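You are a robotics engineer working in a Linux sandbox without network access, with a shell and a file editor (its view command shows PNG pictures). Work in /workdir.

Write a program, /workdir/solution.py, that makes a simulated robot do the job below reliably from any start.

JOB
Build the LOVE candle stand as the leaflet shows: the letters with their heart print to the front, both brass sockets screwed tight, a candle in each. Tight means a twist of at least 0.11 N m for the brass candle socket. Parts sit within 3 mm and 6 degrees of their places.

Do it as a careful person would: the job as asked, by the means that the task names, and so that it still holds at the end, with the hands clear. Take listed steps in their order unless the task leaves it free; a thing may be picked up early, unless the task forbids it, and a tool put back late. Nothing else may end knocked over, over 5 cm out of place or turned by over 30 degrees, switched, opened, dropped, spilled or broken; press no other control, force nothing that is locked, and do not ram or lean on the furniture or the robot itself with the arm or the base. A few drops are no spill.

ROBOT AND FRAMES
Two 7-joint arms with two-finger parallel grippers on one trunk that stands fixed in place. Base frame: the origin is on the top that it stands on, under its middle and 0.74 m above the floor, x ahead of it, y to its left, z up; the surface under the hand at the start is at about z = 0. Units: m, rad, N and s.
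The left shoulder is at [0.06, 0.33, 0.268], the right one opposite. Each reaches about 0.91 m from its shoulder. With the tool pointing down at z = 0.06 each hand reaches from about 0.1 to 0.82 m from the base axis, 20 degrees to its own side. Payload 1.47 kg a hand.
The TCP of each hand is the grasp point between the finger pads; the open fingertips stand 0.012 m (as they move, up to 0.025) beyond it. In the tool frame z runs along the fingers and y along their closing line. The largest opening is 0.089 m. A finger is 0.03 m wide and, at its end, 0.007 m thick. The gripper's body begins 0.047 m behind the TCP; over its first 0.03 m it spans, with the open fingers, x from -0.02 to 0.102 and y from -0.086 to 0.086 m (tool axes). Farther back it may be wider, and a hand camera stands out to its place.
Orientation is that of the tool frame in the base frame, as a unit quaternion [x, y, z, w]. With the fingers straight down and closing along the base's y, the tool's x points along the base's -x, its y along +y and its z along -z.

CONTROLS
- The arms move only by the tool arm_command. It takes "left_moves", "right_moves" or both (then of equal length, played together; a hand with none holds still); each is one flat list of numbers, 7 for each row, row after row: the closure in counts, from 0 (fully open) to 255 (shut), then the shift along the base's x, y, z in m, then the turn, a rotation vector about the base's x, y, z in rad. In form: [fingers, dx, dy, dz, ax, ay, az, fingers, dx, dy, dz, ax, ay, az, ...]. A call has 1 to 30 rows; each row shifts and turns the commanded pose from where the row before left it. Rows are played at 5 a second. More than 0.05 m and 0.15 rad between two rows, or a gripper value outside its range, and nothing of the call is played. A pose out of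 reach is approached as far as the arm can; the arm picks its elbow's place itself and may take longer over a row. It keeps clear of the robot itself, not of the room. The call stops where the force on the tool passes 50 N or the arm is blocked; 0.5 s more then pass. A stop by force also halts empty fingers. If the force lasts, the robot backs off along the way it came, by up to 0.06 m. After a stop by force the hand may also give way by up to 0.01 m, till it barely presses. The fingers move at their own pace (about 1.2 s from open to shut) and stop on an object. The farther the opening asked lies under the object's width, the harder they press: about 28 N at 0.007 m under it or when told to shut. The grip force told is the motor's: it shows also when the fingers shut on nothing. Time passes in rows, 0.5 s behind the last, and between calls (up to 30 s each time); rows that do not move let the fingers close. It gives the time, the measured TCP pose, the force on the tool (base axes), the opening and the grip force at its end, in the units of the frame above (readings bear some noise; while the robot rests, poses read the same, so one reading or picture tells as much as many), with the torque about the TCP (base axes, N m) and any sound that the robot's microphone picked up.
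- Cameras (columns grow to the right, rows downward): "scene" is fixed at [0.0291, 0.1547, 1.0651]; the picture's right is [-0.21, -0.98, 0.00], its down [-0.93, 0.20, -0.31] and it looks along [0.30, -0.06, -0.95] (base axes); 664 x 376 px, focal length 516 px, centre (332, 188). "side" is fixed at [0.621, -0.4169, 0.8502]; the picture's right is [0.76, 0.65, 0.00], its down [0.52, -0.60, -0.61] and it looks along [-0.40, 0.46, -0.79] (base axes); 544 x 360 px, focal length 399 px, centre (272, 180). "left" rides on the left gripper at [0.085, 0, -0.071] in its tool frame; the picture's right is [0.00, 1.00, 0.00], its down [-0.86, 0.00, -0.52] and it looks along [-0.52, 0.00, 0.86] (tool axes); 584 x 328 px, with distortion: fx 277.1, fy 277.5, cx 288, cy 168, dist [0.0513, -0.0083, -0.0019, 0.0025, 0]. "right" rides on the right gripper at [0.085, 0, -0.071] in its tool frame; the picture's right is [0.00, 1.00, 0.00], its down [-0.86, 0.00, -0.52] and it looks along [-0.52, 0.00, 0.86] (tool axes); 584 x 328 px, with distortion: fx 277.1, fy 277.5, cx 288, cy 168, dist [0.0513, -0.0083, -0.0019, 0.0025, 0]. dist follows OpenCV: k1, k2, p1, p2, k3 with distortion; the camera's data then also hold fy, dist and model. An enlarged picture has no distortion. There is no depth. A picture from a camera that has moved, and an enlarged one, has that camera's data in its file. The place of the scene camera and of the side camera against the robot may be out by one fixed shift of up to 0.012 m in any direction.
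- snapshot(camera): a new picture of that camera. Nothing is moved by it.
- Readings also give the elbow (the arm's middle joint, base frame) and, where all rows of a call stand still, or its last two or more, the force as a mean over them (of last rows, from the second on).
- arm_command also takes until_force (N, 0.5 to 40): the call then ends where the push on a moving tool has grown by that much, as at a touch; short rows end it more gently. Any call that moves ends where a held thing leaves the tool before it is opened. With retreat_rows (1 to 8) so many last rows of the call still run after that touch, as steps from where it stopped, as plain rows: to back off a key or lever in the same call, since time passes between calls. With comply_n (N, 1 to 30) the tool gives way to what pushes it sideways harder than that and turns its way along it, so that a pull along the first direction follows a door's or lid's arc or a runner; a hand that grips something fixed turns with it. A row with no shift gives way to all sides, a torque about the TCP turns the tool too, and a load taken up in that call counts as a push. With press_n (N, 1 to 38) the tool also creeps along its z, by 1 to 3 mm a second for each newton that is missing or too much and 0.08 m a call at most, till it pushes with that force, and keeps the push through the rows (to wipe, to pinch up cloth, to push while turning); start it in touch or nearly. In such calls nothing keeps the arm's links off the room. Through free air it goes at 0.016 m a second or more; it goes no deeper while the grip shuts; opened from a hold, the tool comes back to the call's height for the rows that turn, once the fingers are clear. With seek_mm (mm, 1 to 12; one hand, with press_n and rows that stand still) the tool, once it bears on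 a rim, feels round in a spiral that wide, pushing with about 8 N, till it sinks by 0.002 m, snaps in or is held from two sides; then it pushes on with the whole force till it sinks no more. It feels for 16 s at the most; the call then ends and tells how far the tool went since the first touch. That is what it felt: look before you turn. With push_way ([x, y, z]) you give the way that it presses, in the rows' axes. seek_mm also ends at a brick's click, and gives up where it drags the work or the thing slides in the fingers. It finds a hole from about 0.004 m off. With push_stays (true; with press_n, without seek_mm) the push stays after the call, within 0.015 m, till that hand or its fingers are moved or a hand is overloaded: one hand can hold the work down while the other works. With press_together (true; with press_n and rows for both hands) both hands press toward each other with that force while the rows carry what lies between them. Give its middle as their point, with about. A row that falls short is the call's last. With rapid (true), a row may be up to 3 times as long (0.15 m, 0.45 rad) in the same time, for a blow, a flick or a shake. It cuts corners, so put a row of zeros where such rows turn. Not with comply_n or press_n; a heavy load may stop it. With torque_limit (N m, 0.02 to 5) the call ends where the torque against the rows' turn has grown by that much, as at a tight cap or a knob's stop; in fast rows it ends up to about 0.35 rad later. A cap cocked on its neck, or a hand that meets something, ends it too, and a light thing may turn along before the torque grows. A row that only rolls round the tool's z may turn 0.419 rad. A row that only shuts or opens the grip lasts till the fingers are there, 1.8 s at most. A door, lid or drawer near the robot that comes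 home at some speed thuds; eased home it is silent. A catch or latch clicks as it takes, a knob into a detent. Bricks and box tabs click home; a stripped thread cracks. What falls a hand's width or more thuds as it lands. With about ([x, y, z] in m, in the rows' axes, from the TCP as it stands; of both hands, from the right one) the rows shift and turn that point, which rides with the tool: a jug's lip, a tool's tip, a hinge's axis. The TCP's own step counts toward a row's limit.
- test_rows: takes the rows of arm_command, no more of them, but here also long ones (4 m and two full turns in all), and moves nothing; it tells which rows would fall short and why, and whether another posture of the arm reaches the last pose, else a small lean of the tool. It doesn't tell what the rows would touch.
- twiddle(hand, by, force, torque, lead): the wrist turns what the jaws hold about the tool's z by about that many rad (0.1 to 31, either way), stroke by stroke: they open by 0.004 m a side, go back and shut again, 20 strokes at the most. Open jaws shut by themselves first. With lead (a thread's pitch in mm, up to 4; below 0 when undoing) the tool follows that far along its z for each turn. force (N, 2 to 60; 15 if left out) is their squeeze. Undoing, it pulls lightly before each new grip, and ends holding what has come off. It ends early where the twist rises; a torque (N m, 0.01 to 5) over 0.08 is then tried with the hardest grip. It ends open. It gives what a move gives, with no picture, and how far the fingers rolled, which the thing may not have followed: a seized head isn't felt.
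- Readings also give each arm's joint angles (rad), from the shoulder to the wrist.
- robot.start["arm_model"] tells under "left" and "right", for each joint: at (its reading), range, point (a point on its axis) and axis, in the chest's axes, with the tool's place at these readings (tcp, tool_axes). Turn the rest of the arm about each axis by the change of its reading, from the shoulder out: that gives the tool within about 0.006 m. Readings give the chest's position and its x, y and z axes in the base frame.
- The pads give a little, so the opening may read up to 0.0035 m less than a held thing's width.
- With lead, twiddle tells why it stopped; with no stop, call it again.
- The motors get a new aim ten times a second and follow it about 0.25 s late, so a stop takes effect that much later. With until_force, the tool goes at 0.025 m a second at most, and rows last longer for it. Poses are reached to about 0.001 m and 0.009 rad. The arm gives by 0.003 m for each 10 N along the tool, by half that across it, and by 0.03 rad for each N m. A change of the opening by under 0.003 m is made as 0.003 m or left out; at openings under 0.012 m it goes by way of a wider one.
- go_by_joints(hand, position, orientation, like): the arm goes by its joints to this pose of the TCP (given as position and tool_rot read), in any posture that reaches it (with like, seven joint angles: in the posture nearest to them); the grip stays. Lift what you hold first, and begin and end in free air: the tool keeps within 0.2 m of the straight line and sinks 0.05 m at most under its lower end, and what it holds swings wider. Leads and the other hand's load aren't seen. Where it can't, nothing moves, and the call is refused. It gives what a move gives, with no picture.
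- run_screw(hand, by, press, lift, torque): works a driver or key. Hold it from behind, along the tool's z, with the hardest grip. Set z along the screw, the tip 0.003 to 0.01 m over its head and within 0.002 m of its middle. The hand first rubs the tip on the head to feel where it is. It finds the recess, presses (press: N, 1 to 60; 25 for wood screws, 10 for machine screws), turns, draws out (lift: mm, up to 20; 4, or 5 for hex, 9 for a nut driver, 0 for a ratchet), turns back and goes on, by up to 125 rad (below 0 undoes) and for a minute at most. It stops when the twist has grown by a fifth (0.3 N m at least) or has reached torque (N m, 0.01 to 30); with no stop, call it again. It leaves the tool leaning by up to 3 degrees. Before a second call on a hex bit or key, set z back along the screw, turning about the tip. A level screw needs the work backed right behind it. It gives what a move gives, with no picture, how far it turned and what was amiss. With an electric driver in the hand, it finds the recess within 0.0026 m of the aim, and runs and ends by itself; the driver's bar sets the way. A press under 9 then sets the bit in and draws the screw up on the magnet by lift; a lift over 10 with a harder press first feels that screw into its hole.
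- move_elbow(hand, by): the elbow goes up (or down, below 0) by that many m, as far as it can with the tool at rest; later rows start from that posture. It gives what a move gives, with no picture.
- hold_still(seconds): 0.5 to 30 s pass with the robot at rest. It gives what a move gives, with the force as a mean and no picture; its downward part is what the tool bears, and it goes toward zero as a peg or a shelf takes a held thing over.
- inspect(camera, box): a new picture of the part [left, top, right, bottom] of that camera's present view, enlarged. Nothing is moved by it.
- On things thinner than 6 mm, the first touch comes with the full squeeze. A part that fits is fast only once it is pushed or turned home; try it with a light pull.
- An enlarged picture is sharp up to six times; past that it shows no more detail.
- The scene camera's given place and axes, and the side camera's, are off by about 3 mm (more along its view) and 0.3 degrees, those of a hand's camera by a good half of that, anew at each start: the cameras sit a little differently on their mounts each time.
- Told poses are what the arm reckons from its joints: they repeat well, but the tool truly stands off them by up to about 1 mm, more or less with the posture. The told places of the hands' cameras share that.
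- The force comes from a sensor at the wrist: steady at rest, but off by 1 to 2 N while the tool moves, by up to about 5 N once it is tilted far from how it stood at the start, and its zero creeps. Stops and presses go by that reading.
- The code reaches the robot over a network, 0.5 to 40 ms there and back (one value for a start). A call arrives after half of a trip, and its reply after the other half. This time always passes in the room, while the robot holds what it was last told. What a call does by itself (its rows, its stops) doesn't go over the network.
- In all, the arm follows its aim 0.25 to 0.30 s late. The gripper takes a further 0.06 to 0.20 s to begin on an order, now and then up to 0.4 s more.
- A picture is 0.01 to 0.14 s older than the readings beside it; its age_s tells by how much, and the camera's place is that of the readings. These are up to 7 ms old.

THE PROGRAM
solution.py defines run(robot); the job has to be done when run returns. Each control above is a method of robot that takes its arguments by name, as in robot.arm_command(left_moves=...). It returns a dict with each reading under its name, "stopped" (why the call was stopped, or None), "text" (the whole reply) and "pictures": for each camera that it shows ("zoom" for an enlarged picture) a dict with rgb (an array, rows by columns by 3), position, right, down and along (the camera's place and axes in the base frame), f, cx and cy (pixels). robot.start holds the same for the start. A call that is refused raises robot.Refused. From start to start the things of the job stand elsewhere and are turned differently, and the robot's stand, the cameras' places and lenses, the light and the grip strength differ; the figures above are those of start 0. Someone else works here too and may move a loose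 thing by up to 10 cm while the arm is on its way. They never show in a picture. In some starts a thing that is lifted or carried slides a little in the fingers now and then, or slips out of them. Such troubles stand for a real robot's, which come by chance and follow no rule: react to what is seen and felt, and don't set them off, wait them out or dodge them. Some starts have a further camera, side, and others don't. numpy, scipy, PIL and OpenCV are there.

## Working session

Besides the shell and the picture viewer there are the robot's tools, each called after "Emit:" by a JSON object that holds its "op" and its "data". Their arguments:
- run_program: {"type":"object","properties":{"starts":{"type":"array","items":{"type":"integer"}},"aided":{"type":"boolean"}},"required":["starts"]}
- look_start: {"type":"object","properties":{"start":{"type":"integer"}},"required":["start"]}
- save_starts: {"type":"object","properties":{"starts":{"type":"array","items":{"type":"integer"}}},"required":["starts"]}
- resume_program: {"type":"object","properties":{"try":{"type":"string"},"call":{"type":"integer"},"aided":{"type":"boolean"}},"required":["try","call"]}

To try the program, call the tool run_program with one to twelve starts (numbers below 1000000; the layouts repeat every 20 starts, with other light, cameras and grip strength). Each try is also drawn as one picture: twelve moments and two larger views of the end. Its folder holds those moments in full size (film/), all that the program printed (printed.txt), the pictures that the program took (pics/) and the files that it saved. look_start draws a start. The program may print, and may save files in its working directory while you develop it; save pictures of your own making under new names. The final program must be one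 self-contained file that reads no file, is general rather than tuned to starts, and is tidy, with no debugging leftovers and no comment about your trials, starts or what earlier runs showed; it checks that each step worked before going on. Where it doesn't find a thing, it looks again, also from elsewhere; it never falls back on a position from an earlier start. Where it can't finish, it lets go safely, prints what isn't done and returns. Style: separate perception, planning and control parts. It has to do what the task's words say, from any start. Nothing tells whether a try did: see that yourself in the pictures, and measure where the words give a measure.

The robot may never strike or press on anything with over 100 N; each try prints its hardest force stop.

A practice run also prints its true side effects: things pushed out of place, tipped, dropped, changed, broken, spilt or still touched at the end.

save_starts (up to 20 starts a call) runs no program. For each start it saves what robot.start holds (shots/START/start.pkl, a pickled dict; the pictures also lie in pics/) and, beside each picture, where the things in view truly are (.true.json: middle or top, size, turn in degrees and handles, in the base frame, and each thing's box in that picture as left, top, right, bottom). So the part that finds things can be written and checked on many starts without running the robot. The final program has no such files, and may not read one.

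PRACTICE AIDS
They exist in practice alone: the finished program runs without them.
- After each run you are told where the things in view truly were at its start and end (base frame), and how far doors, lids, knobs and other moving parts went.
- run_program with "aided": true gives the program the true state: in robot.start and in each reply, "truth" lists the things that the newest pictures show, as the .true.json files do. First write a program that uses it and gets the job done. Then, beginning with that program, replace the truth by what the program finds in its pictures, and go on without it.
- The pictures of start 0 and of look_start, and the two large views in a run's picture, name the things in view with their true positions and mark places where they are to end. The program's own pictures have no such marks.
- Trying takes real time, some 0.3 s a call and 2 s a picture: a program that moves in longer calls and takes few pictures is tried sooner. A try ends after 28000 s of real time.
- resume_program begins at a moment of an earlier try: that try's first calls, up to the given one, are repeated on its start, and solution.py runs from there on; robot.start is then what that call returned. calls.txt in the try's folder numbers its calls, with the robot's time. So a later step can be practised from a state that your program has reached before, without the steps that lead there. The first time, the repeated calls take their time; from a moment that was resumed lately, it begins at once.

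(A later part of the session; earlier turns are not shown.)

```bash
cd /workdir && cat src/e_planning.py
```

```text
# =============================================================================
# Planning: arm postures
# =============================================================================

class Kinematics:
    """One arm's joints, from the model that the robot gives of itself."""

    LIMIT_MARGINS = np.array([0.9, 0.3, 0.6, 0.3, 0.3, 0.3, 0.45])

    def __init__(self, model, chest):
        self.rest = np.array(model["at"])
        self.low, self.high = np.array(model["range"]).T
        self.points = carry(chest, model["point"])
        self.axes = unit(np.array(model["axis"]) @ chest[:3, :3].T)
        axes = Rotation.from_matrix(np.array(model["tool_axes"]).T).as_matrix()
        self.tool = chest @ frame(axes, model["tcp"])
        self.shoulder = self.points[0]
        self.outward = np.sign(self.shoulder[1])
        self.elbow_room = max(abs(self.shoulder[1]) + 0.04, self.outward * self.points[3, 1])

    def forward(self, joints):
        """The tool's pose, and each joint's place and axis."""
        chain, points, axes = np.eye(4), [], []
        for point, axis, angle in zip(self.points, self.axes, joints - self.rest):
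            points.append(carry(chain, point))
            axes.append(chain[:3, :3] @ axis)
            spin = cv2.Rodrigues(axis * angle)[0]
            chain = chain @ frame(spin, point - spin @ point)
        return chain @ self.tool, np.array(points), np.array(axes)

    def strain(self, joints, tool, seed):
        """What a posture lacks: the tool off its pose, joints near their ends, the elbow far out, in or down."""
        reached, points, _ = self.forward(joints)
        twist = cv2.Rodrigues(reached[:3, :3] @ tool[:3, :3].T)[0].ravel()
        near_end = np.maximum(0, 1 - np.minimum(joints - self.low, self.high - joints) / self.LIMIT_MARGINS)
        out, height = self.outward * points[3, 1], points[3, 2] - self.shoulder[2]
        return np.r_[(reached[:3, 3] - tool[:3, 3]) / MM, 300 * twist, 2 * near_end,
                     max(0, out - abs(self.shoulder[1]) - 0.015) / 0.025, max(0, 0.18 - out) / 0.05,
                     max(0, 0.08 - height) / 0.03, 0.5 * joints[2], 0.05 * (joints - seed)]

    def posture(self, tool):
        """The least strained joint angles that hold the tool at its pose, and their cost."""
        fits = [least_squares(self.strain, np.clip(seed, self.low + 0.01, self.high - 0.01), args=(tool, seed),
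                              bounds=(self.low, self.high), max_nfev=40, ftol=1e-3) for seed in self._seeds(tool)]
        best = min(fits, key=lambda f: f.cost)
        return best.x, best.cost

    def _seeds(self, tool):
        for swing in (0.8, -0.8):
            joints = np.array([self.axes[0][2] * self.bearing(tool), -0.5, swing, 2.4, 0.0, 1.2, 0.0])
            joints[6] = wrap(self.wrist_sense * (heading_of(tool) - heading_of(self.forward(joints)[0])))
            yield joints

    def trace(self, joints, poses):
        """The postures in which the arm follows the poses: it moves its joints as little as it can."""
        path = [joints]
        for pose in poses:
            for _ in range(3):
                tool, points, axes = self.forward(joints)
                slopes = np.vstack([np.cross(axes, tool[:3, 3] - points).T, axes.T])
                miss = np.r_[pose[:3, 3] - tool[:3, 3], rotvec(pose @ inverse(tool))]
                wanted = joints + np.linalg.lstsq(slopes, miss, rcond=0.003)[0]
                free = (wanted > self.low) & (wanted < self.high)
                joints = np.clip(joints + np.linalg.lstsq(slopes * free, miss, rcond=0.003)[0], self.low, self.high)
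            path.append(joints)

    def elbow_excess(self, path, allowance=0.0):
        """How far the elbow gets beyond its room, or beyond where it sets out, in these postures."""
        out = [self.outward * self.forward(joints)[1][3, 1] for joints in path]
        return max(out) - max(out[0], self.elbow_room + allowance)

    def excess(self, path):
        """The same, where a joint that comes close to its end counts as some centimetres."""
        at_end = np.minimum(path - self.low, self.high - path).min() < 0.03
        return max(0.0, self.elbow_excess(path)) + 0.03 * at_end

    @property
    def wrist_sense(self):
        """+1 if the last joint turns a tool that points down anticlockwise, else -1."""
        return -np.sign(self.axes[6] @ self.tool[:3, 2])

    def bearing(self, tool):
        return np.arctan2(*(tool[:2, 3] - self.shoulder[:2])[::-1])

    def spin_between(self, tool, joints, goal, goal_joints):
        """The yaw from one pose to the next, the way round that the wrist's range allows."""
        about = self.wrist_sense * (goal_joints[6] - joints[6]) + self.bearing(goal) - self.bearing(tool)
        return about + wrap(heading_of(goal) - heading_of(tool) - about)


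# =============================================================================
# Planning: paths that keep clear
# =============================================================================

SLIDE_ROOM = 20 * MM
Crossing = collections.namedtuple("Crossing", "excess poses")
Swing = collections.namedtuple("Swing", "leaving arriving posture")


def between(start, goal, spin=None, stride=0.04):
    """Poses along a straight move, each within a row's reach of the last; spin is its yaw."""
    spin = wrap(heading_of(goal) - heading_of(start)) if spin is None else spin
    lean = rotvec(turn(z=-spin) @ goal @ inverse(start))
    way = goal[:3, 3] - start[:3, 3]
    count = int(max(np.linalg.norm(way) / stride, (abs(spin) + np.linalg.norm(lean)) / 0.14)) + 1
    return [frame((turn(z=t * spin) @ turn(*t * lean) @ start)[:3, :3], start[:3, 3] + t * way)
            for t in np.arange(1, count + 1) / count]


def waiting_pose(scene, outward):
    """Where a hand waits: high up, on its own side of the stand."""
    y = 0.3 * outward if scene.stand is None else np.clip(scene.stand.pose[1, 3] + 0.4 * outward, -0.5, 0.5)
    return shift(0.42, y, 0.30) @ pointing_down(np.pi)


class Obstacles:
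    """The table, the walls beyond the far corner (x, y), and some things, as points to keep away from."""

    def __init__(self, things, far_corner):
        self.points = np.vstack([carry(pose, shape.skin) for shape, pose in things])
        self.far_corner = far_corner

    def clearance(self, tools, opening, load=None, floor=0.0):
        """The least room, up to 3 cm, around the hand and its load over these poses.

        A load is a thing posed in the tool frame. Whatever lies under the floor height is left out.
        """
        bodies = [Thing(make_hand(round(opening / MM)), np.eye(4))] + ([load] if load else [])
        points, least = self.points[self.points[:, 2] >= floor], 0.03
        for tool, (shape, offset) in itertools.product(tools, bodies):
            corners = carry(tool @ offset, shape.corners)
            least = min(least, (self.far_corner - corners[:, :2]).min(), least if floor else corners[:, 2].min())
            local = carry(inverse(tool @ offset), points)
            local = local[np.linalg.norm(local - shape.middle, axis=1) < shape.radius + 0.03]
            for solid in shape.solids:
                low, high = solid.corners.min(axis=0) - 0.03, solid.corners.max(axis=0) + 0.03
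                least = solid.distance(local[np.all((local > low) & (local < high), axis=1)]).min(initial=least)
        return least

    def passage(self, poses, opening, load, lowest):
        """The poses at the lowest height of the TCP at which all is clear, even if the load slides down."""
        best = (-np.inf, None)
        for height in np.arange(lowest, max(lowest, 0.34) + 0.01, 0.015):
            level = [at_height(pose, height) for pose in poses]
            room = self.clearance([raised(pose, -SLIDE_ROOM) for pose in level], opening, load)
            best = max(best, (room, level), key=lambda option: round(option[0], 3))
            if room > 0.016:
                break
        return best[1]


def crossing(kinematics, obstacles, start, joints, goal, lowest, opening, load):
    """A level way from over start to over goal, as low as can be. It bends away from the robot to spare the elbow."""
    spin, ways = kinematics.spin_between(start, joints, goal, kinematics.posture(goal)[0]), []
    for leaving, arriving in ((0.0, 0.0), (0.3, 0.0), (0.0, 0.3), (0.38, 0.0), (0.38, 0.38)):
        out, back = (shift(x=max(0.0, x - pose[0, 3])) @ pose for x, pose in ((leaving, start), (arriving, goal)))
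        poses = between(start, out, stride=0.03) + between(out, back, spin, 0.03) + between(back, goal, stride=0.03)
        poses = obstacles.passage([start] + poses, opening, load, lowest)
        path = kinematics.trace(joints, between(start, poses[0]) + poses + between(poses[-1], goal))
        ways.append(Crossing(kinematics.excess(path), poses))
        if not ways[-1].excess:
            break
    return min(ways, key=lambda way: round(way.excess, 2))


def swing(kinematics, obstacles, start, joints, goal, lowest, opening, load):
    """A way by the joints from over start to over goal, to the posture that leads down to the best one there."""
    goal_joints = kinematics.posture(goal)[0]
    for height in np.arange(lowest, max(lowest, 0.34) + 0.01, 0.03):
        leaving, arriving = at_height(start, height), at_height(goal, height)
        first = kinematics.trace(joints, between(start, leaving))[-1]
        last = kinematics.trace(goal_joints, between(goal, arriving))[-1]
        path = np.linspace(first, last, int(np.abs(last - first).max() / 0.12) + 3)
        room = obstacles.clearance([kinematics.forward(joints)[0] for joints in path], opening, load)
        if room > 0.025 and kinematics.elbow_excess(path) < 0.01:
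            return Swing(leaving, arriving, last)
    return None


def viewpoints(kinematics, mount, obstacles, point, distance, sides):
    """Tool poses that aim the hand's camera at a point from several sides, as far as they can be taken."""
    for side in sides:
        tool = pointing_down(kinematics.bearing(shift(*point)) + np.pi + side)
        camera = tool @ mount
        tool = shift(*(point - distance * camera[:3, 2] - camera[:3, 3])) @ tool
        if obstacles.clearance([tool], FULL_OPENING) > 0.025 and kinematics.posture(tool)[1] < 1.0:
            yield tool


# =============================================================================
# Planning: how to take a part, where to bring it, and how to turn it
# =============================================================================

Grasp = collections.namedtuple("Grasp", "tool width cost")
Transfer = collections.namedtuple("Transfer", "cost grasp source target")
NO_TRANSFER = Transfer(np.inf, None, None, None)
JAW_ROOM = 20 * MM
SOCKET_GRASP = Grasp(shift(z=32 * MM) @ pointing_down(0), 2 * SOCKET_RADIUS, 0.0)


def upright_grasps(shape):
    """Ways to hold an upright part: the tool's pose in the part's frame, and the width between the pads."""
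    if shape is SOCKET:
        return [SOCKET_GRASP]
    if shape is CANDLE:
        return [Grasp(shift(z=85 * MM) @ pointing_down(0), 2 * CANDLE_RADIUS, 0.0)]
    middle = -8 * MM if shape.name == "L" else 0.0
    return [Grasp(shift(middle, 0, 40 * MM + 0.01 * pitch) @ pointing_down(yaw) @ turn(y=pitch),
                  LETTER_THICKNESS, 0.4 * pitch) for pitch in (0.0, 0.25, 0.5) for yaw in (np.pi, 0.0)]


def fallen_grasps(shape, pose, leans):
    """Ways to hold a part however it lies, with the fingers leaning by these angles and clear of the ground."""
    corners, length = carry(pose, shape.corners), np.ptp(shape.corners[:, 2])
    across = [unit(np.cross(pose[:3, 2], UP))] if shape.walls and abs(pose[2, 2]) < 0.9 else pose[:3, :2].T
    axes = [sign * axis for axis in across if abs(axis[2]) < 0.5 for sign in (1, -1)]
    for (share, cost), lean, y in itertools.product(((0.2, 0.0), (-0.2, 1.0)), leans, axes):
        x, anchor = unit(np.cross(UP, y)), carry(pose, shape.middle + (0, 0, share * length))
        tool = frame(np.column_stack([x, y, np.cross(x, y)]), anchor) @ turn(y=lean) @ shift(z=-10 * MM)
        fingers = carry(tool, make_hand(round(np.ptp(corners @ y) / MM), False).corners)
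        tool = raised(tool, max(0.0, corners[:, 2].min() + 2 * MM - fingers[:, 2].min()))
        skin = carry(inverse(tool) @ pose, shape.skin)
        pinched = skin[(np.abs(skin[:, 0]) < 15 * MM) & (skin[:, 2] < finger_reach(0.03)), 1]
        if len(pinched) > 4:
            tool = tool @ shift(y=(pinched.max() + pinched.min()) / 2)
            yield Grasp(inverse(pose) @ tool, np.ptp(pinched), cost + 0.3 * abs(lean - 0.4))


def alike(shape, pose):
    """The poses that are the same to a part: an upright round one may be turned about its axis."""
    return [pose @ turn(z=yaw) for yaw in np.arange(24 if shape.walls and abs(pose[2, 2]) > 0.9 else 1) * np.pi / 12]


def hand_cost(kinematics, obstacles, tool, opening):
    """How awkward it is to come down to this pose with the jaws open; infinite if it cannot be done."""
    way = [raised(tool, height) for height in (0.0, 0.02, 0.045, 0.07)]
    if obstacles.clearance(way, opening) < 1 * MM:
        return np.inf
    joints, cost = kinematics.posture(tool)
    tight = ramp(obstacles.clearance(way, opening, floor=0.04), 0.02, 0.0)
    return cost + 0.02 * joints[6] ** 2 + tight if cost < 4.0 else np.inf


def handiest(kinematics, obstacles, poses, grasp):
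    """Of the part's poses, the one at which this grasp is least awkward, after its cost."""
    costs = [hand_cost(kinematics, obstacles, pose @ grasp.tool, grasp.width + JAW_ROOM) for pose in poses]
    return min(zip(costs, poses), key=lambda option: option[0], default=(np.inf, None))


def plan_transfer(kinematics, obstacles, part, targets, grasps):
    """The best way for one arm to take a part and bring it to one of the target poses."""
    best = NO_TRANSFER
    for grasp in grasps:
        if grasp.cost >= best.cost:
            continue
        taking, source = handiest(kinematics, obstacles, alike(*part), grasp)
        if grasp.cost + taking >= best.cost:
            continue
        leaving, target = handiest(kinematics, obstacles, targets, grasp)
        cost = grasp.cost + taking + leaving
        if cost < best.cost:
            start, goal = source @ grasp.tool, raised(target @ grasp.tool, 0.015)
            way = crossing(kinematics, obstacles, start, kinematics.posture(start)[0], goal,
                           max(start[2, 3], goal[2, 3]) + 0.03, grasp.width, Thing(part.shape, inverse(grasp.tool)))
            best = min(best, Transfer(cost + 30 * way.excess, grasp, source, target), key=lambda t: t.cost)
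    return best


def free_spots(scene, kinematics, obstacles, count=5):
    """Places on the bare table within an arm's easy reach, with as much room around them as can be had."""
    ys = [thing.middle[1] for thing in scene.boards() + [scene.stand]]
    spots = np.array(list(itertools.product(np.arange(0.14, 0.52, 0.02), np.arange(min(ys), max(ys) + 0.01, 0.02))))
    room = KDTree(obstacles.points[obstacles.points[:, 2] < 0.2, :2]).query(spots)[0]
    reach = np.linalg.norm(spots - kinematics.shoulder[:2], axis=1)
    usable = (room > 0.045) & (reach > 0.24) & (kinematics.outward * (spots[:, 1] - ys[-1]) > -0.1)
    merit, chosen = np.where(usable, np.minimum(room, 0.09) - 0.05 * np.abs(spots[:, 1] - ys[-1]), -np.inf), []
    while len(chosen) < count and np.isfinite(merit.max()):
        chosen.append(spots[merit.argmax()])
        merit[np.linalg.norm(spots - chosen[-1], axis=1) < 0.08] = -np.inf
    return chosen


def on_spots(shape, attitude, spots):
    """Poses of a part in this attitude on the table at the spots, facing eight ways."""
    places = [(x, y, 0, yaw) for x, y in spots for yaw in np.arange(8) * np.pi / 4]
    return list(spread_over(shape, grounded(shape, attitude), np.reshape(places, (-1, 4))))


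def plan_righting(kinematics, obstacles, part, spots):
    """A transfer that stands a fallen part up, or else lays it down where that can be done next."""
    def awkwardness(pose):
        tools = [(pose @ grasp.tool, grasp.width + JAW_ROOM) for grasp in fallen_grasps(shape, pose, [1.0])
                 if grasp.tool[2, 2] < -0.45 and grasp.cost < 1]
        return min((hand_cost(kinematics, obstacles, *tool) for tool in tools), default=np.inf)

    shape, pose = part
    grasps = list(fallen_grasps(shape, pose, (0.0, 0.4, 0.8, 1.0, -0.5)))
    plan = plan_transfer(kinematics, obstacles, part, on_spots(shape, np.eye(4), spots),
                         [grasp for grasp in grasps if grasp.tool[2, 2] < -0.45])
    if plan.grasp is None:
        lying = on_spots(shape, pose if 1.0 < tilt_of(pose) < 2.0 else turn(x=np.pi / 2), spots)
        plan = plan_transfer(kinematics, obstacles, part, sorted(lying, key=awkwardness)[:5], grasps)
        plan = plan._replace(cost=plan.cost + 10)
    return plan


def screwing_arc(kinematics, obstacles, position):
    """The heading at which a clockwise stroke about a position starts, and how far it may turn."""
    step, opening = np.pi / 12, SOCKET_GRASP.width + JAW_ROOM
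    headings = kinematics.bearing(shift(*position)) + np.pi + np.arange(9, -10, -1) * step
    clear = [obstacles.clearance([shift(*position) @ pointing_down(h)], opening, floor=0.04) > 8 * MM for h in headings]
    for steps in range(15, 3, -1):
        starts = [k for k in range(len(headings) - steps) if all(clear[k:k + steps + 1])]
        if starts:
            return headings[starts[len(starts) // 2]], steps * step
    return None
```

```bash
cd /workdir && cat src/g_control.py src/h_skills.py
```

```text
# =============================================================================
# Control: one arm with its gripper and camera
# =============================================================================

class Setback(Exception):
    """A step did not go as planned. The place, if known, is where a part has gone astray."""

    def __init__(self, message, place=None):
        super().__init__(message)
        self.place = place


class Arm:
    """Moves one hand and takes its pictures. The readings are shared between both arms."""

    MAX_ROWS = 30

    def __init__(self, robot, readings, side):
        self.robot, self.readings, self.side = robot, readings, side
        chest = frame(np.array(readings["chest axes"]).T, readings["chest position"])
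        self.kinematics = Kinematics(readings["arm_model"][side], chest)
        self.outward = self.kinematics.outward
        self.aim, self.closure, self.load, self.load_width = self.tool, 0.0, None, 0.0
        self.mount_error, self.calibrated = np.eye(4), False
        wide = View(readings["pictures"][side])
        self.mount, self.wide = inverse(self.tool) @ wide.told, wide

    def _reading(self, name):
        return np.array(self.readings[f"{self.side}_{name}"])

    @property
    def tool(self):
        return frame(Rotation.from_quat(self._reading("tool_rot")).as_matrix(), self._reading("position"))

    @property
    def joints(self):
        return self._reading("joint angles")

    @property
    def elbow(self):
        return self._reading("elbow")

    @property
    def opening(self):
        return float(self._reading("width"))

    @property
    def force(self):
        return self._reading("ft_force")

    @property
    def twist(self):
        return self._reading("torque")[2]

    @property
    def held(self):
        """The load as a thing in the base frame."""
        return Thing(self.load.shape, self.tool @ self.load.pose)

    def _order(self, control, **arguments):
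        """Calls one of the robot's moves, and tells why it stopped, if it did."""
        try:
            reply = control(**arguments)
        except self.robot.Refused as refusal:
            raise Setback(f"the robot refused a move: {refusal}") from None
        self.readings.update({k: v for k, v in reply.items() if k != "pictures"})
        if self.load and self.opening < self.load_width - 6 * MM:
            lost, self.load, self.aim = self.held, None, self.tool
            raise Setback(f"the {lost.shape.name} has slipped out of the fingers", lost.middle)
        return reply["stopped"]

    def _rows(self, start, poses):
        steps = [np.r_[self.closure, b[:3, 3] - a[:3, 3], rotvec(b @ inverse(a))]
                 for a, b in zip([start] + poses, poses)]
        return {f"{self.side}_moves": np.concatenate(steps).tolist()}

    def follow(self, poses, **options):
        """Plays a row for each pose, and tells why it stopped, if it did.

        The joints settle a little off their aim, so the aim is only drawn toward the reading.
        """
        for k in range(0, len(poses), self.MAX_ROWS):
            part = poses[k:k + self.MAX_ROWS]
            if self.outward > 0 and self.kinematics.elbow_excess(self.kinematics.trace(self.joints, part), 0.03) > 0.01:
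                raise Setback("the left elbow would come too near the wall")
            stopped = self._order(self.robot.arm_command, **self._rows(self.aim, part), **options)
            lag = inverse(part[-1]) @ self.tool
            if stopped or np.linalg.norm(lag[:3, 3]) > 2 * MM or np.linalg.norm(rotvec(lag)) > 0.03:
                self.aim = self.tool
            else:
                self.aim = midway(part[-1], self.tool, 0.3)
            if stopped:
                return stopped
        return None

    def move(self, *goals, stride=0.04):
        """Goes straight from goal to goal, or raises a Setback."""
        legs = zip((self.aim,) + goals, goals)
        stopped = self.follow([pose for leg in legs for pose in between(*leg, stride=stride)] + [goals[-1]])
        miss = inverse(goals[-1]) @ self.tool
        if stopped or np.linalg.norm(miss[:3, 3]) > 5 * MM or np.linalg.norm(rotvec(miss)) > 0.05:
            raise Setback(f"the {self.side} hand did not get there: {stopped or 'out of reach'}")

    def rest(self, rows=2, **options):
        return self.follow([self.aim] * rows, **options)

    def set_opening(self, opening):
        self.closure = float(np.clip(255 * (1 - opening / FULL_OPENING), 0, 255))
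        self.rest(1)

    def go_by_joints(self, goal, posture):
        stopped = self._order(self.robot.go_by_joints, hand=self.side, position=goal[:3, 3].tolist(),
                              orientation=Rotation.from_matrix(goal[:3, :3]).as_quat().tolist(), like=posture.tolist())
        self.aim = self.tool
        if stopped:
            raise Setback(f"the {self.side} hand did not get there: {stopped}")

    def look(self, point=None, radius=None):
        """The hand camera's whole picture, or the part of it around a point, enlarged."""
        if point is None:
            picture = self.robot.snapshot(camera=self.side)["pictures"][self.side]
        else:
            self.wide.pose = self.tool @ self.mount @ self.mount_error
            size = self.wide.size
            share = np.clip(2 * radius * self.wide.pixels_per_metre(point) / size[1], 0.2, 0.95)
            corner = np.clip(self.wide.project(point) - share * size / 2, 0, (1 - share) * size)
            box = [int(v) for v in np.r_[corner, corner + share * size]]
            picture = self.robot.inspect(camera=self.side, box=box)["pictures"]["zoom"]
        return View(picture, self.mount_error, [(make_hand(round(self.opening / MM), False), self.tool)])


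# =============================================================================
# Control: travelling, taking, putting in and screwing
# =============================================================================

TIGHT = 0.16
ON_TABLE = np.array([3 * MM, 3 * MM, 0, 0, 0, 0.03])
IN_FINGERS = np.array([0.5 * MM, 0.7 * MM, 0.7 * MM, 0.012, 0.008, 0.012])
SLID_IN_FINGERS = np.array([1.2 * MM, 0.7 * MM, 1.5 * MM, 0.012, 0.025, 0.012])
IN_SEAT = np.array([0.7 * MM, 0.7 * MM, 0.7 * MM, 0.02, 0.02, 0.02])
TRIAL_OFFSETS = MM * np.array([(0, 0), (0, 0), (1, 0), (-1, 0), (0, 0.7), (0, -0.7), (2, 0), (-2, 0), (3, 0), (-3, 0)])


class Hand(Arm):
    """An arm that works on the things of a scene."""

    def __init__(self, robot, readings, side, scene):
        super().__init__(robot, readings, side)
        self.scene, self.load_is_seated = scene, False

    def obstacles(self, without=()):
        """The things on the table, the robot's own columns, and the other hand where it waits."""
        x, y = self.kinematics.shoulder[:2]
        own = [Thing(COLUMN, shift(*place)) for place in ((0, 0), (x, y), (x, -y))]
        own.append(Thing(make_hand(round(FULL_OPENING / MM)), waiting_pose(self.scene, -self.outward)))
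        return Obstacles(self.scene.things(without) + own, self.scene.far_corner())

    def cross(self, goal, lowest=0.0):
        """Goes up and across to over the goal: with a load low and straight, else by the joints."""
        far = self.load is None and gap(self.aim, goal) > 0.05
        lowest = max(lowest, self.aim[2, 3], goal[2, 3], 0.22 * far)
        task = (self.kinematics, self.obstacles(), self.aim, self.joints, goal, lowest, self.opening, self.load)
        level = crossing(*task) if self.load else None
        by_joints = swing(*task) if level is None or level.excess > 0.01 else None
        if by_joints:
            if by_joints.leaving[2, 3] > self.aim[2, 3] + 2 * MM:
                self.move(by_joints.leaving)
            self.go_by_joints(by_joints.arriving, by_joints.posture)
        else:
            self.move(*(level or crossing(*task)).poses)

    def travel(self, goal):
        self.cross(goal)
        if self.aim[2, 3] > goal[2, 3] + 2 * MM:
            self.move(goal, stride=0.025)

    def wait_aside(self):
        goal = waiting_pose(self.scene, self.outward)
        if np.linalg.norm(goal[:3, 3] - self.aim[:3, 3]) > 0.03:
            self.travel(goal)

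    def feel_down(self, goal, force=5, stride=4 * MM):
        """Goes to the goal slowly, and tells whether something stopped it."""
        return self.follow(between(self.aim, goal, stride=stride), until_force=force) is not None

    def align(self, offset, goal):
        """Corrects the hand's level place and its turn till a frame that rides with the tool is over the goal."""
        for _ in range(4):
            pose = self.tool @ offset
            if gap(pose, goal) < 0.35 * MM and np.linalg.norm(rotvec(goal @ inverse(pose))) < 0.012:
                return
            self.aim = midway(self.tool, self.aim, 0.5)
            self.move(at_height(goal, pose[2, 3]) @ inverse(offset))

    def refit(self, thing, views, spread, least=0.5):
        """Updates a thing's pose from new views, if they show it about where it was."""
        blockers = self.scene.things([thing]) + ([self.held] if self.load else [])
        seen = track(views, thing, spread, 3 * spread, blockers, shift(*thing.pose[:3, 3]))
        if seen.support < least:
            raise Setback(f"the {thing.shape.name} is not where it was", thing.middle)
        thing.pose = seen.pose

    def refit_load(self, view=None):
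        """Updates how the part sits in the fingers. Of a letter or candle this camera tells only the sideways place."""
        held, blockers = self.held, [thing for thing in self.scene.things() if thing.shape not in BOARDS]
        views = [view or self.look(held.middle, held.shape.radius + (0.025 if held.shape is SOCKET else 0.01))]
        if held.shape is not SOCKET:
            seen = fit(views, *held, IN_FINGERS * (0, 1, 0, 0.5, 0, 0.5), 1.5 * MM, blockers, self.tool)
        else:
            seen = fit(views, *held, IN_FINGERS, 2 * MM, blockers, self.tool)
            if seen.support < 0.8:
                slid = max((fit(views, SOCKET, raised(held.pose, -drop), SLID_IN_FINGERS, 2 * MM, blockers, self.tool)
                            for drop in np.arange(-3, 28, 2) * MM), key=lambda s: s.support)
                seen = slid if slid.support > seen.support + 0.1 else seen
            if seen.support < 0.4:
                raise Setback("the socket does not show in the fingers")
        self.load.pose = inverse(self.tool) @ seen.pose

    def grip(self, part, width):
        self.set_opening(0.0)
        if abs(self.opening - width) > 5 * MM:
            self.set_opening(width + JAW_ROOM)
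            raise Setback(f"the fingers missed the {part.shape.name}", part.middle)
        self.load, self.load_width = Thing(part.shape, inverse(self.tool) @ part.pose), self.opening

    def take(self, part, grasp):
        """Comes down around an upright part, looking at it again on the way, and grips it."""
        def tool_over(room):
            return at_height(part.pose @ grasp.tool, part.top + room)

        spread = ON_TABLE * (1, 1, 0, 0, 0, not part.shape.walls)
        self.set_opening(grasp.width + JAW_ROOM)
        self.cross(part.pose @ grasp.tool, part.top + 0.04)
        self.refit(part, [self.look(part.middle, part.shape.radius + 0.04)], spread)
        self.move(at_height(tool_over(0), self.aim[2, 3]), tool_over(0.04), stride=0.025)
        above = self.look(part.middle, 1.3 * part.shape.radius)
        self.refit(part, [above], spread)
        self.move(tool_over(0.04))
        if self.feel_down(part.pose @ grasp.tool):
            raise Setback(f"the fingers met something beside the {part.shape.name}", part.middle)
        self.refit(part, [above, self.look(part.middle, part.shape.radius)], spread / 4)
        self.align(np.eye(4), part.pose @ grasp.tool)
        self.grip(part, grasp.width)
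        self.scene.loose.remove(part)
        self.refit_load()

    def take_fallen(self, part, grasp):
        """Comes down around a part that lies as it has just been seen, and grips it."""
        tool = part.pose @ grasp.tool
        self.set_opening(grasp.width + JAW_ROOM)
        self.cross(tool, part.top + 0.05)
        self.move(at_height(tool, part.top + 0.05), stride=0.025)
        if self.feel_down(tool) and self.tool[2, 3] > tool[2, 3] + 4 * MM:
            raise Setback(f"the fingers met something beside the {part.shape.name}", part.middle)
        self.grip(part, grasp.width)
        self.scene.loose.remove(part)

    def lift(self):
        self.move(raised(self.aim, 0.025), stride=6 * MM)

    def set_down(self, target):
        """Brings the load to a pose on the table, lowers it till it bears, and lets go."""
        tool = target @ inverse(self.load.pose)
        self.cross(tool, tool[2, 3] + 0.04)
        if not self.feel_down(raised(tool, 0.01)):
            self.feel_down(raised(tool, -0.01), force=3, stride=1.5 * MM)
        return self.let_go()

    def carry_to(self, seat, turned):
        """Brings the load to just over its seat; a round part is turned as given."""
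        def tool_at(height):
            return raised(self.scene.seat_pose(seat) @ turned, height) @ inverse(self.load.pose)

        obstacles = self.obstacles()
        height = next((h for h in np.arange(seat.entry + 0.04, 0.15, 0.01)
                       if obstacles.clearance([tool_at(h)], self.opening, self.load) > 0.02), 0.15)
        self.cross(tool_at(0), tool_at(height)[2, 3])
        self.refit_load()
        self.refit(self.scene.stand, [self.look()], ON_TABLE, 0.6)
        self.move(at_height(tool_at(height), self.aim[2, 3]), tool_at(height), stride=0.02)
        if self.feel_down(tool_at(seat.entry + 6 * MM)):
            self.move(raised(self.tool, seat.entry + 6 * MM), stride=5 * MM)

    def lower(self, seat, turned, offset):
        """Lowers the load, offset along the tool's x and y, till it bears. Gives its height over the seat then."""
        goal = shift(*self.tool[:2, :2] @ offset) @ self.scene.seat_pose(seat) @ turned
        self.align(self.load.pose, goal)
        if not self.feel_down(raised(self.aim, goal[2, 3] - 8 * MM - self.held.pose[2, 3]), stride=1.5 * MM):
            raise Setback(f"the {seat.name} meets nothing where its seat should be")
        return self.held.pose[2, 3] - goal[2, 3]

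    def gauge(self, seat, turned):
        """Sets the load on the rim of its seat, which tells how far it has slid down in the fingers."""
        slide = self.lower(seat, turned, (0, 13 * MM)) - seat.entry
        self.load.pose = inverse(self.tool) @ raised(self.held.pose, -slide)
        self.move(raised(self.tool, 6 * MM), stride=5 * MM)

    def put_in(self, seat, turned):
        """Lines the load up with its seat and lowers it; a socket only as far as its thread."""
        bottom = THREAD_LENGTH if seat.shape is SOCKET else 0.0
        for trial, offset in enumerate(TRIAL_OFFSETS):
            view = self.look(self.scene.seat_pose(seat)[:3, 3], 0.055)
            self.refit_load(None if seat.shape is CANDLE else view)
            self.refit(self.scene.stand, [view], ON_TABLE / 5)
            if self.lower(seat, turned, offset) < bottom + 1.5 * MM:
                self.load_is_seated = True
                return
            self.move(raised(self.tool, seat.entry + 4 * MM), stride=5 * MM)
            if seat.shape is not SOCKET and trial % 3 == 0:
                self.gauge(seat, turned)
        raise Setback(f"the {seat.name} does not go in")

    def release(self, room=0.8 * JAW_ROOM):
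        part, self.load = self.held, None
        self.set_opening(self.opening + room)
        return part

    def let_go(self):
        """Opens the fingers and draws them off the part."""
        part, self.load_is_seated = self.release(), False
        self.move(raised(self.aim, max(0.02, part.top + 0.04 - self.aim[2, 3])), stride=0.01)
        return part

    def check_seat(self, seat):
        """Looks down at a seat whose part has just been let go."""
        part = Thing(seat.shape, self.scene.seat_pose(seat))
        self.refit(part, [self.look(part.middle, part.shape.radius)], IN_SEAT)
        if not self.scene.is_in(seat, part):
            raise Setback(f"the {seat.name} does not sit in its seat", part.middle)

    def roll(self, angle, axis, way=(0, 0, 0), **options):
        """Turns the hand about an upright axis through a pose, and shifts it meanwhile."""
        count = int(abs(angle) / (0.27 if np.pi - tilt_of(self.aim) < 0.025 else 0.14)) + 1
        about = shift(*axis[:3, 3])
        return self.follow([shift(*t * np.array(way)) @ about @ turn(z=t * angle) @ inverse(about) @ self.aim
                            for t in np.arange(1, count + 1) / count], **options)

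    def steady_twist(self):
        readings = []
        for _ in range(3):
            self.rest(1)
            readings.append(self.twist)
        return np.mean(readings)

    def follow_stand(self, seat, socket):
        """Finds the stand again by the socket on it: it creeps while that is turned."""
        stand, view = self.scene.stand, self.look(socket.middle, 0.06)
        socket.pose = shift(*socket.pose[:3, 3])
        self.refit(socket, [view], np.array([1.5 * MM, 1.5 * MM, 0.5 * MM, 0, 0, 0]))
        stand.pose = shift(*(socket.pose - self.scene.seat_pose(seat))[:2, 3]) @ stand.pose
        stand.pose = fit([view], STAND, stand.pose, (0.3 * MM, 0.3 * MM, 0, 0, 0, 0.03), 2 * MM,
                         [socket] + self.scene.things([stand]), shift(*socket.pose[:3, 3])).pose

    def regrip(self, seat, heading):
        """Opens, turns back to the heading, centres the hand on the socket and grips again."""
        socket = self.release(12 * MM)
        self.roll((heading - heading_of(self.aim) + 0.5) % (2 * np.pi) - 0.5, socket.pose)
        self.follow_stand(seat, socket)
        tool = placed(*socket.pose[:3, 3], heading) @ SOCKET_GRASP.tool
        self.move(tool)
        self.align(np.eye(4), tool)
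        self.grip(socket, SOCKET_GRASP.width)

    def tighten(self, idle):
        """Turns on in small steps while reading the twist, and tells whether it is tight."""
        twists = []
        for _ in range(12):
            self.roll(-0.035, self.held.pose)
            twists.append(self.steady_twist() - idle)
            if len(twists) > 1 and np.mean(twists[-2:]) >= TIGHT:
                return True
        return False

    def screw(self, seat, heading, arc):
        """Turns the socket that stands on its thread, stroke by stroke, till it is tight."""
        stroke, home, self.load_is_seated = arc - 0.3, self.held.pose, True
        for _ in range(int((THREAD_LENGTH / THREAD_PITCH + 3) * 2 * np.pi / stroke)):
            idle = self.steady_twist()
            way = np.r_[np.clip((home - self.held.pose)[:2, 3], -2 * MM, 2 * MM), -THREAD_PITCH * stroke / (2 * np.pi)]
            if self.roll(-stroke, self.held.pose, way, torque_limit=0.1) and self.tighten(idle):
                break
            self.regrip(seat, heading)
        else:
            raise Setback(f"the {seat.name} does not get tight")
        socket = self.let_go()
        self.follow_stand(seat, socket)
        if socket.pose[2, 3] > STAND_TOP + 2 * MM:
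            raise Setback(f"the {seat.name} has stuck on its thread")

    def withdraw(self):
        """Ends with empty fingers, high over the table. A part that is not in its seat is stood on a free spot."""
        self.aim = self.tool
        if self.load and self.load_is_seated:
            self.let_go()
        self.load_is_seated = False
        if self.aim[2, 3] < 0.2:
            self.move(at_height(self.aim, 0.2), stride=0.02)
        if self.load:
            obstacles, grasp = self.obstacles(), Grasp(inverse(self.load.pose), self.opening, 0.0)
            spots = free_spots(self.scene, self.kinematics, obstacles)
            for attitude in (np.eye(4), self.held.pose):
                cost, target = handiest(self.kinematics, obstacles, on_spots(self.load.shape, attitude, spots), grasp)
                if np.isfinite(cost):
                    return self.set_down(target)
            return self.set_down(grounded(*self.held))
        return None
```

```bash
cd /workdir && cat src/i_survey.py src/j_job.py; cat tracer.py shim.py t_near.py
```

```text
# =============================================================================
# The job: looking about
# =============================================================================

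TABLE = ((0.10, 0.62), (-0.62, 0.64))
BEHIND = ((0.40, 0.90), (-0.50, 0.50))


class Surveyor:
    """Takes the hands' cameras about the table, and keeps the scene up to date."""

    def __init__(self, robot, hands, scene):
        self.robot, self.hands, self.scene = robot, hands, scene

    def hands_for(self, point):
        """The hands that can work at a point without crossing under the other arm, the nearer one first."""
        def far_side(hand):
            return hand.outward * (self.scene.stand.pose[1, 3] - point[1])

        return sorted((hand for hand in self.hands if far_side(hand) < 0.2), key=far_side)

    def make_room_for(self, hand):
        for other in self.hands:
            if other is not hand:
                other.wait_aside()

    def tour(self, hand, point, sides):
        """Takes the hand from one viewpoint on a point to the next."""
        self.make_room_for(hand)
        hand.set_opening(FULL_OPENING)
        for tool in viewpoints(hand.kinematics, hand.mount, hand.obstacles(), point, 0.3, sides):
            hand.travel(tool)
            yield tool

    def overview(self):
        """Pictures of the whole table, two by each hand."""
        views = []
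        for hand in self.hands:
            hand.set_opening(FULL_OPENING)
            hand.wait_aside()
            views.append(hand.look())
        for hand in self.hands:
            hand.travel(shift(0.45, 0.1 * hand.outward, 0.30) @ pointing_down(np.pi + 0.5 * hand.outward))
            views.append(hand.look())
            hand.wait_aside()
        return views

    def find_fixtures(self):
        scene, views = self.scene, self.overview()
        stands = identify(views, [STAND], lambda shape: [shift(z=STAND_TOP)], TABLE, [], 0.3)
        if not stands:
            raise Setback("the stand is not to be seen")
        if scene.stand and abs(wrap(yaw_of(stands[0].pose) - yaw_of(scene.stand.pose))) > np.pi / 2:
            stands[0].pose = stands[0].pose @ turn(z=np.pi)
        scene.stand = stands[0]
        scene.fixtures = identify(views, BOARDS, lambda shape: [shift(z=BOARD_TOP)], TABLE, stands, 0.35)
        above = View(self.robot.snapshot(camera="scene")["pictures"]["scene"])
        scene.fixtures += identify(views + [above], [LEAFLET], lambda shape: [np.eye(4)], BEHIND, [], 0.35)
        left = self.hands[0].kinematics
        left.elbow_room = max(left.elbow_room, scene.far_corner()[1] - 0.13)

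    def calibrate_camera(self, hand):
        """Turns the hand over the stand to learn how its camera sits, and just how the stand lies."""
        self.make_room_for(hand)
        stand, views = self.scene.stand, []
        over = shift(*stand.pose[:2, 3], 0.16)
        for side in (-1.6, -0.55, 0.55, 1.6):
            hand.travel(over @ pointing_down(hand.kinematics.bearing(over) + np.pi + side))
            views.append(hand.look())
        error, seen = max((calibrate(views, stand.pose @ turn(z=yaw)) for yaw in (0, np.pi)),
                          key=lambda result: result[1].support)
        if seen.support < 0.8:
            raise Setback("the stand does not show clearly")
        hand.mount_error, hand.calibrated, stand.pose = error, True, seen.pose

    @staticmethod
    def look_closer(hand, seen, views, spread, blockers):
        """Fits a thing again, with an enlarged picture of it added to the views."""
        close = hand.look(seen.middle, 1.3 * seen.shape.radius)
        seen = fit(views + [close], *seen, spread, 2 * MM, blockers, shift(*seen.middle))
        return max(seen, Sighting(*seen, [close], blockers), key=lambda s: s.support)

    def review_seats(self):
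        """Looks at the stand from two sides, and notes which parts are in their seats."""
        scene, stand, views = self.scene, self.scene.stand, []
        hand = max(self.hands, key=lambda h: h.outward * (stand.pose[1, 3] - 0.05))
        square = wrap(2 * (yaw_of(stand.pose) + np.pi / 2 - hand.kinematics.bearing(stand.pose))) / 2
        sides = square + np.array([-0.4, 0.4, 0.0, -0.8, 0.8])
        for _ in itertools.islice(self.tour(hand, stand.middle + 0.04 * UP, sides), 2):
            views += [hand.look(carry(stand.pose, (x, 0, 0.04)), 0.1) for x in (-0.09, 0.09)]
        hand.refit(stand, views, ON_TABLE)
        before, scene.filled = scene.filled, []
        for seat in before + [seat for seat in SEATS if seat not in before][:1]:
            blockers = [stand] + [Thing(other.shape, scene.seat_pose(other)) for other in before if other is not seat]
            guesses = [raised(scene.seat_pose(seat), rise) for rise in (0, 2 * MM, THREAD_LENGTH)]
            seen = max((fit(views, seat.shape, guess, IN_SEAT, 2 * MM, blockers)
                        for guess in guesses[:3 if seat.shape is SOCKET else 1]), key=lambda s: s.support)
            if 0.3 < seen.support < 0.65:
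                seen = self.look_closer(hand, seen, views, IN_SEAT, blockers)
            if seen.support < (0.45 if seat in before else 0.55) or not scene.is_in(seat, seen):
                continue
            if seat.shape is SOCKET and seat not in before:
                scene.loose.append(Thing(SOCKET, shift(*seen.pose[:3, 3])))
            elif seat.shape.name in "OV" and print_faces_front(views, *seen, blockers) is False:
                scene.loose.append(Thing(seat.shape, scene.seat_pose(seat) @ turn(z=np.pi)))
            else:
                scene.filled.append(seat)

    def examine(self, point, reach, shapes, fallen=False, most_views=5):
        """Looks at a place from several sides for missing parts of these shapes: upright ones, or fallen ones too."""
        def rests_of(shape):
            return upright_rests(shape) + (fallen_rests(shape) if fallen else [])

        scene, hand, views = self.scene, self.hands_for(point)[0], []
        area, rocking = tuple((c - reach, c + reach) for c in point[:2]), 0.15 * fallen
        for _ in itertools.islice(self.tour(hand, point, (-0.7, 0.7, 0.0, 1.6, -1.6)), most_views):
            views.append(hand.look(point, 1.3 * reach))
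            wanted = [shape for shape in scene.missing() if shape in shapes] * (len(views) > 1)
            for part in identify(views, wanted, rests_of, area, scene.things(), 0.4, rocking):
                if fallen or part.support < 0.7:
                    spread = (2 * MM, 2 * MM, 0.02 * rocking, 0.3 * rocking, 0.3 * rocking, 0.05)
                    part = self.look_closer(hand, part, views, spread, scene.things())
                if part.support > 0.6:
                    self.admit(part, views)
            if not any(shape in shapes for shape in scene.missing()):
                return

    def admit(self, part, views):
        """Adds a part to the scene; an upright O or V only once its printed side is known."""
        if tilt_of(part.pose) < 0.05:
            part.pose = placed(*part.pose[:3, 3], yaw_of(part.pose))
            front = part.shape.name not in "OV" or print_faces_front(views, *part, self.scene.things())
            if front is None:
                return
            part.pose = part.pose @ turn(z=0 if front else np.pi)
        self.scene.loose.append(part)

    def sweep(self, shape, place):
        """Searches the table for a part, in ever wider circles about the place where it went astray."""
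        scene = self.scene
        ys = [thing.middle[1] for thing in scene.boards() + [scene.stand]]
        grid = itertools.product(np.arange(0.16, 0.56, 0.13), np.arange(min(ys) - 0.15, max(ys) + 0.2, 0.15), [0.02])
        for point in [np.r_[place[:2], 0.02]] + sorted(map(np.array, grid), key=lambda p: np.linalg.norm(p - place)):
            if shape in scene.missing():
                self.examine(point, 0.1, [shape], fallen=True, most_views=3)

    def survey(self, place):
        """Finds everything anew. The place is where a part has last gone astray, if any has."""
        scene = self.scene
        self.find_fixtures()
        scene.loose = []
        if all(hand.calibrated for hand in self.hands):
            self.review_seats()
        for hand in self.hands:
            if not hand.calibrated:
                self.calibrate_camera(hand)
        for board in scene.boards():
            shapes = list(LETTERS.values()) if board.shape is LETTER_BOARD else [SOCKET, CANDLE]
            if any(shape in shapes for shape in scene.missing()):
                self.examine(board.middle + 0.04 * UP, 0.11, shapes)
        for shape in dict.fromkeys(scene.missing()):
            self.sweep(shape, scene.stand.middle if place is None else place)


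# =============================================================================
# The job: building the stand
# =============================================================================

class Job:
    ROUNDS = 10

    def __init__(self, robot):
        readings, self.scene = dict(robot.start), Scene()
        self.hands = [Hand(robot, readings, side, self.scene) for side in ("left", "right")]
        self.surveyor = Surveyor(robot, self.hands, self.scene)

    def stand_up(self, part):
        """Brings a fallen part upright, or a step nearer to that, and looks how it has come to rest."""
        def plan_by(hand):
            obstacles = hand.obstacles([part])
            spots = free_spots(self.scene, hand.kinematics, obstacles)
            return plan_righting(hand.kinematics, obstacles, part, spots), hand

        plan, hand = min(map(plan_by, self.surveyor.hands_for(part.middle)), key=lambda option: option[0].cost)
        if plan.grasp is None:
            raise Setback(f"the fallen {part.shape.name} is out of reach", part.middle)
        self.surveyor.make_room_for(hand)
        part.pose = plan.source
        hand.take_fallen(part, plan.grasp)
        hand.lift()
        part = hand.set_down(plan.target)
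        hand.withdraw()
        self.surveyor.sweep(part.shape, part.middle)

    def stand_up_fallen(self):
        for _ in range(8):
            fallen = [part for part in self.scene.loose if tilt_of(part.pose) > 0.05]
            if not fallen:
                return
            self.stand_up(fallen[0])
        raise Setback(f"the {fallen[0].shape.name} does not stay upright")

    def plan_for(self, seat, part):
        """The transfer of an upright part to the seat, the hand for it and, for a socket, the arc to turn it in."""
        goal = self.scene.seat_pose(seat)
        for hand in self.surveyor.hands_for(part.middle):
            obstacles, targets, arc = hand.obstacles([part]), alike(seat.shape, goal), None
            if seat.shape is SOCKET:
                arc = screwing_arc(hand.kinematics, obstacles, (goal @ SOCKET_GRASP.tool)[:3, 3])
                targets = [placed(*goal[:3, 3], arc[0])] if arc else []
            plan = plan_transfer(hand.kinematics, obstacles, part, targets, upright_grasps(seat.shape))
            if plan.grasp is not None:
                break
        return plan, hand, part, arc

    def fill(self, seat):
        scene = self.scene
        parts = [part for part in scene.loose if part.shape is seat.shape]
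        started = [part for part in parts if seat.shape is SOCKET and scene.is_in(seat, part)]
        if not parts:
            raise Setback(f"the {seat.name} is not to be seen")
        plan, hand, part, arc = min((self.plan_for(seat, part) for part in started or parts), key=lambda p: p[0].cost)
        if plan.grasp is None:
            raise Setback(f"the {seat.name} is out of reach", part.middle)
        self.surveyor.make_room_for(hand)
        part.pose = at_height(plan.target, part.pose[2, 3]) if started else plan.source
        turned = inverse(scene.seat_pose(seat)) @ plan.target
        hand.take(part, plan.grasp)
        if not started:
            hand.lift()
            hand.carry_to(seat, turned)
            hand.put_in(seat, turned)
        if arc:
            hand.screw(seat, *arc)
        else:
            hand.let_go()
            hand.check_seat(seat)
        scene.filled.append(seat)

    def undone(self):
        return [seat for seat in SEATS if seat not in self.scene.filled]

    def build(self):
        """Works through the seats in rounds. After a setback it frees its hands and looks at everything anew."""
        place, setbacks = None, collections.Counter()
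        for _ in range(self.ROUNDS):
            try:
                for hand in self.hands:
                    part = hand.withdraw()
                    place = place if part is None else part.middle
                self.surveyor.survey(place)
                self.stand_up_fallen()
                for seat in self.undone():
                    self.fill(seat)
                self.surveyor.review_seats()
                if not self.undone():
                    return
            except Setback as setback:
                print(f"Setback: {setback}.")
                place = place if setback.place is None else setback.place
                setbacks[str(setback), len(self.undone())] += 1
                if max(setbacks.values()) == 4:
                    return

    def finish(self):
        """Leaves both hands empty and clear of the things, and reports."""
        for step in [hand.withdraw for hand in self.hands] + [hand.wait_aside for hand in self.hands]:
            try:
                step()
            except Setback as setback:
                print(f"Setback: {setback}.")
        print("Not done: " + ", ".join(seat.name for seat in self.undone()) if self.undone() else "Done.")


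def run(robot):
    job = Job(robot)
    try:
        job.build()
    finally:
        job.finish()
"""dev-only tracing: wraps the core with logs and overlay pictures"""
import core, pickle, traceback, time, os
from dev import *
LOG=[]; N=[0]; VIEWS={}
def log(*a): print(*a,flush=True)
def short(T): return f'({T[0,3]*1e3:.1f} {T[1,3]*1e3:.1f} {T[2,3]*1e3:.1f} y{np.degrees(yaw_of(T)):.1f} t{np.degrees(tilt_of(T)):.1f})'
def pack(v):
    k=id(v)
    if k not in VIEWS: VIEWS[k]=(v,len(VIEWS))
    return VIEWS[k][1]
def dump():
    vs=[dict(jpg=cv2.imencode('.png',v.rgb)[1],told=v.told,pose=v.pose,focal=v.focal,centre=v.centre,dist=v.distortion,hand=[(getattr(v,'op',89),b[1]) for b in map(tuple,v.blockers)]) for v,_ in VIEWS.values()]
    pickle.dump((vs,LOG),open('trace.pkl','wb'))
_look=core.Arm.look
class Spy:
    def __init__(s,r): s.r=r; s.truth=None; s.start=r.start; s.Refused=r.Refused
    def __getattr__(s,n):
        f=getattr(s.r,n)
        def g(**k):
            x=f(**k)
            if n in('snapshot','inspect'): s.truth=x.get('truth')
            return x
        return g
SEEN={}
def truth_log(h):
    for t in h.robot.truth or []:
        c=np.array(t.get('middle',t.get('centre',[0,0,0])),float); n=t['name']
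        if h.load and np.linalg.norm(c-h.held.middle)<0.04 and ('socket' in n)==(h.load.shape is SOCKET) and 'stand' not in n and 'board' not in n:
            log('    true in hand',n[-8:],(carry(inverse(h.tool),c)*1e3).round(1),'est',(carry(h.load.pose,h.load.shape.middle)*1e3).round(1),{k:v for k,v in t.items() if k in('size',) or 'turn' in k or 'tilt' in k})
def look(self,*a):
    v=_look(self,*a); truth_log(self); v.op=round(self.opening/MM); pack(v); return v
core.Arm.look=look
DEPTH=[0]
_fit=core.fit
def fit_(views,shape,guess,spread,reach=3*MM,blockers=(),pivot=None):
    r=_fit(views,shape,guess,spread,reach,blockers,pivot)
    if not DEPTH[0]:
        P=guess if pivot is None else pivot; d=inverse(P)@r.pose@inverse(guess)@P
        LOG.append(dict(kind='fit',views=[pack(v) for v in views],shape=shape.name,guess=guess,pose=r.pose,support=r.support,spread=spread,reach=reach,pivot=pivot,blockers=[(s.name,p) for s,p in blockers]))
        log(f'   fit#{len(LOG)-1} {shape.name} s{r.support:.2f} {short(r.pose)} d',(d[:3,3]*1e3).round(1),np.degrees(rotvec(d)).round(1))
    return r
core.fit=fit_
_search=core.search
def search_(views,shape,rests,area,blockers=(),**k):
    DEPTH[0]+=1; t=time.time()
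    try: r=_search(views,shape,rests,area,blockers,**k)
    finally: DEPTH[0]-=1
    LOG.append(dict(kind='search',views=[pack(v) for v in views],shape=shape.name,rests=rests,area=area,kw=k,pose=r[0].pose if r else None,all=[(x.pose,x.support) for x in r],blockers=[(s.name,p) for s,p in blockers]))
    log(f'   search#{len(LOG)-1} {shape.name} {time.time()-t:.0f}s',*[f's{x.support:.2f}{short(x.pose)}' for x in r[:3]])
    return r
core.search=search_
_cal=core.calibrate
def cal(*a,**k):
    r=_cal(*a,**k); log(f'   cal s{r[1].support:.2f}',short(r[1].pose),(r[0][:3,3]*1e3).round(1),rotvec(r[0]).round(4)); return r
core.calibrate=cal
def wrapm(cls,name):
    f=getattr(cls,name)
    def g(self,*a,**k):
        h=self if isinstance(self,core.Arm) else self.hands[0]
        try: r=f(self,*a,**k)
        except core.Setback as e:
            if not getattr(e,'said',0): log('!! SETBACK in',name,e); e.said=1
            raise
        if isinstance(self,core.Arm):
            log(f' {name} t{h.readings["time_s"]:.0f} {h.side[0]} tool({h.tool[0,3]*1e3:.1f} {h.tool[1,3]*1e3:.1f} {h.tool[2,3]*1e3:.1f} h{np.degrees(heading_of(h.tool)):.0f}) w{h.opening*1e3:.1f} ey{h.elbow[1]:.2f} j4 {h.joints[3]:.2f}',('load'+short(h.held.pose)) if h.load else '',r if isinstance(r,(bool,float,str)) else '')
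        else: log(f'== {name} t{h.readings["time_s"]:.0f}',getattr(a[0],'name','') if a else '')
        return r
    setattr(cls,name,g)
_order=core.Arm._order
ELB=[0,0]
def order(self,control,**k):
    def c(**k):
        reply=control(**k); self.readings['truth']=reply.get('truth')
        for l in reply['text'].split('\n'):
            if not (l.startswith(('left_','right_','chest','time_s','truth','head pan','stops so far','hardest press')) or 'allow a turn' in l or 'as much as was asked' in l or 'amount asked' in l or not l.strip()): log('!! |' if 'leant' in l or 'blocked' in l else '    |',l[:230])
        ELB[0]=max(ELB[0],reply['left_elbow'][1]-HANDS['left'].kinematics.elbow_room) if 'left' in HANDS else 0
        if 'like' in k:
            d=np.abs(np.array(reply[self.side+'_joint angles'])-k['like']).max()
            if d>0.15: log('!! posture off',self.side,np.round(k['like'],2),reply[self.side+'_joint angles'])
        return reply
    HANDS[self.side]=self
    return _order(self,c,**k)
HANDS={}
core.Arm._order=order
for n in ('take','take_fallen','set_down','lift','carry_to','put_in','lower','gauge','screw','let_go','check_seat','feel_down','steady_twist','go_by_joints','withdraw'): wrapm(core.Hand,n)
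for n in ('fill','stand_up'): wrapm(core.Job,n)
for n in ('survey','review_seats','examine','sweep'): wrapm(core.Surveyor,n)
_swing=core.swing
def swing_(*a):
    r=_swing(*a)
    if r is None or a[-1] is not None: log('!! swing', 'none' if r is None else 'with load',a[0].outward,a[2][:3,3].round(2),a[3].round(2),'->',a[4][:3,3].round(2),a[0].posture(a[4])[0].round(2))
    return r
core.swing=swing_
def run(robot):
    try: core.run(Spy(robot))
    except Exception: log(traceback.format_exc())
    dump(); log('max left elbow over room %.3f'%ELB[0],'t',HANDS['left'].readings['time_s']); 
    for _ in range(0): log('.')
import sys; sys.path.insert(0,'/workdir')
import contextlib, tracer
def run(robot):
    with open('log.txt','w') as f, contextlib.redirect_stdout(f): tracer.run(robot)
    L=open('log.txt').read().split('\n')
    print('\n'.join([l[:160] for l in L if l.startswith(('!!','Not','Done'))][:12]+[l[:160] for l in L[-4:]]))
from t_right import *
def one(s):
    job=setup(s); sc=job.scene; o=f'{s:2d} room {job.hands[0].kinematics.elbow_room:.2f}'
    for seat in SEATS:
        parts=[p for p in sc.loose if p.shape is seat.shape]
        pl,h,part,arc=min((job.plan_for(seat,p) for p in parts),key=lambda p:p[0].cost)
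        K=h.kinematics; T=pl.source@pl.grasp.tool; q=K.posture(T)[0]
        path=K.trace(q,between(T,raised(T,0.16),stride=0.01)); E=[K.forward(j)[1][3,1] for j in path]
        if path[:,3].max()>2.9 or pl.cost>2: o+=f'\n    {seat.name[:9]:9} {h.side[0]} c{pl.cost:.1f} at {T[:2,3].round(2)} lean {np.pi-tilt_of(T):.2f} h{np.degrees(heading_of(T)):.0f} q{q.round(2)} j4max {path[:,3].max():.2f} ey {min(E):.2f}..{max(E):.2f}'
        sc.loose.remove(part); sc.filled.append(seat)
    return o
if __name__=='__main__':
    with Pool(2) as p:
        for o in p.imap(one,[int(a) for a in sys.argv[1:]] or range(20)): print(o,flush=True)
```

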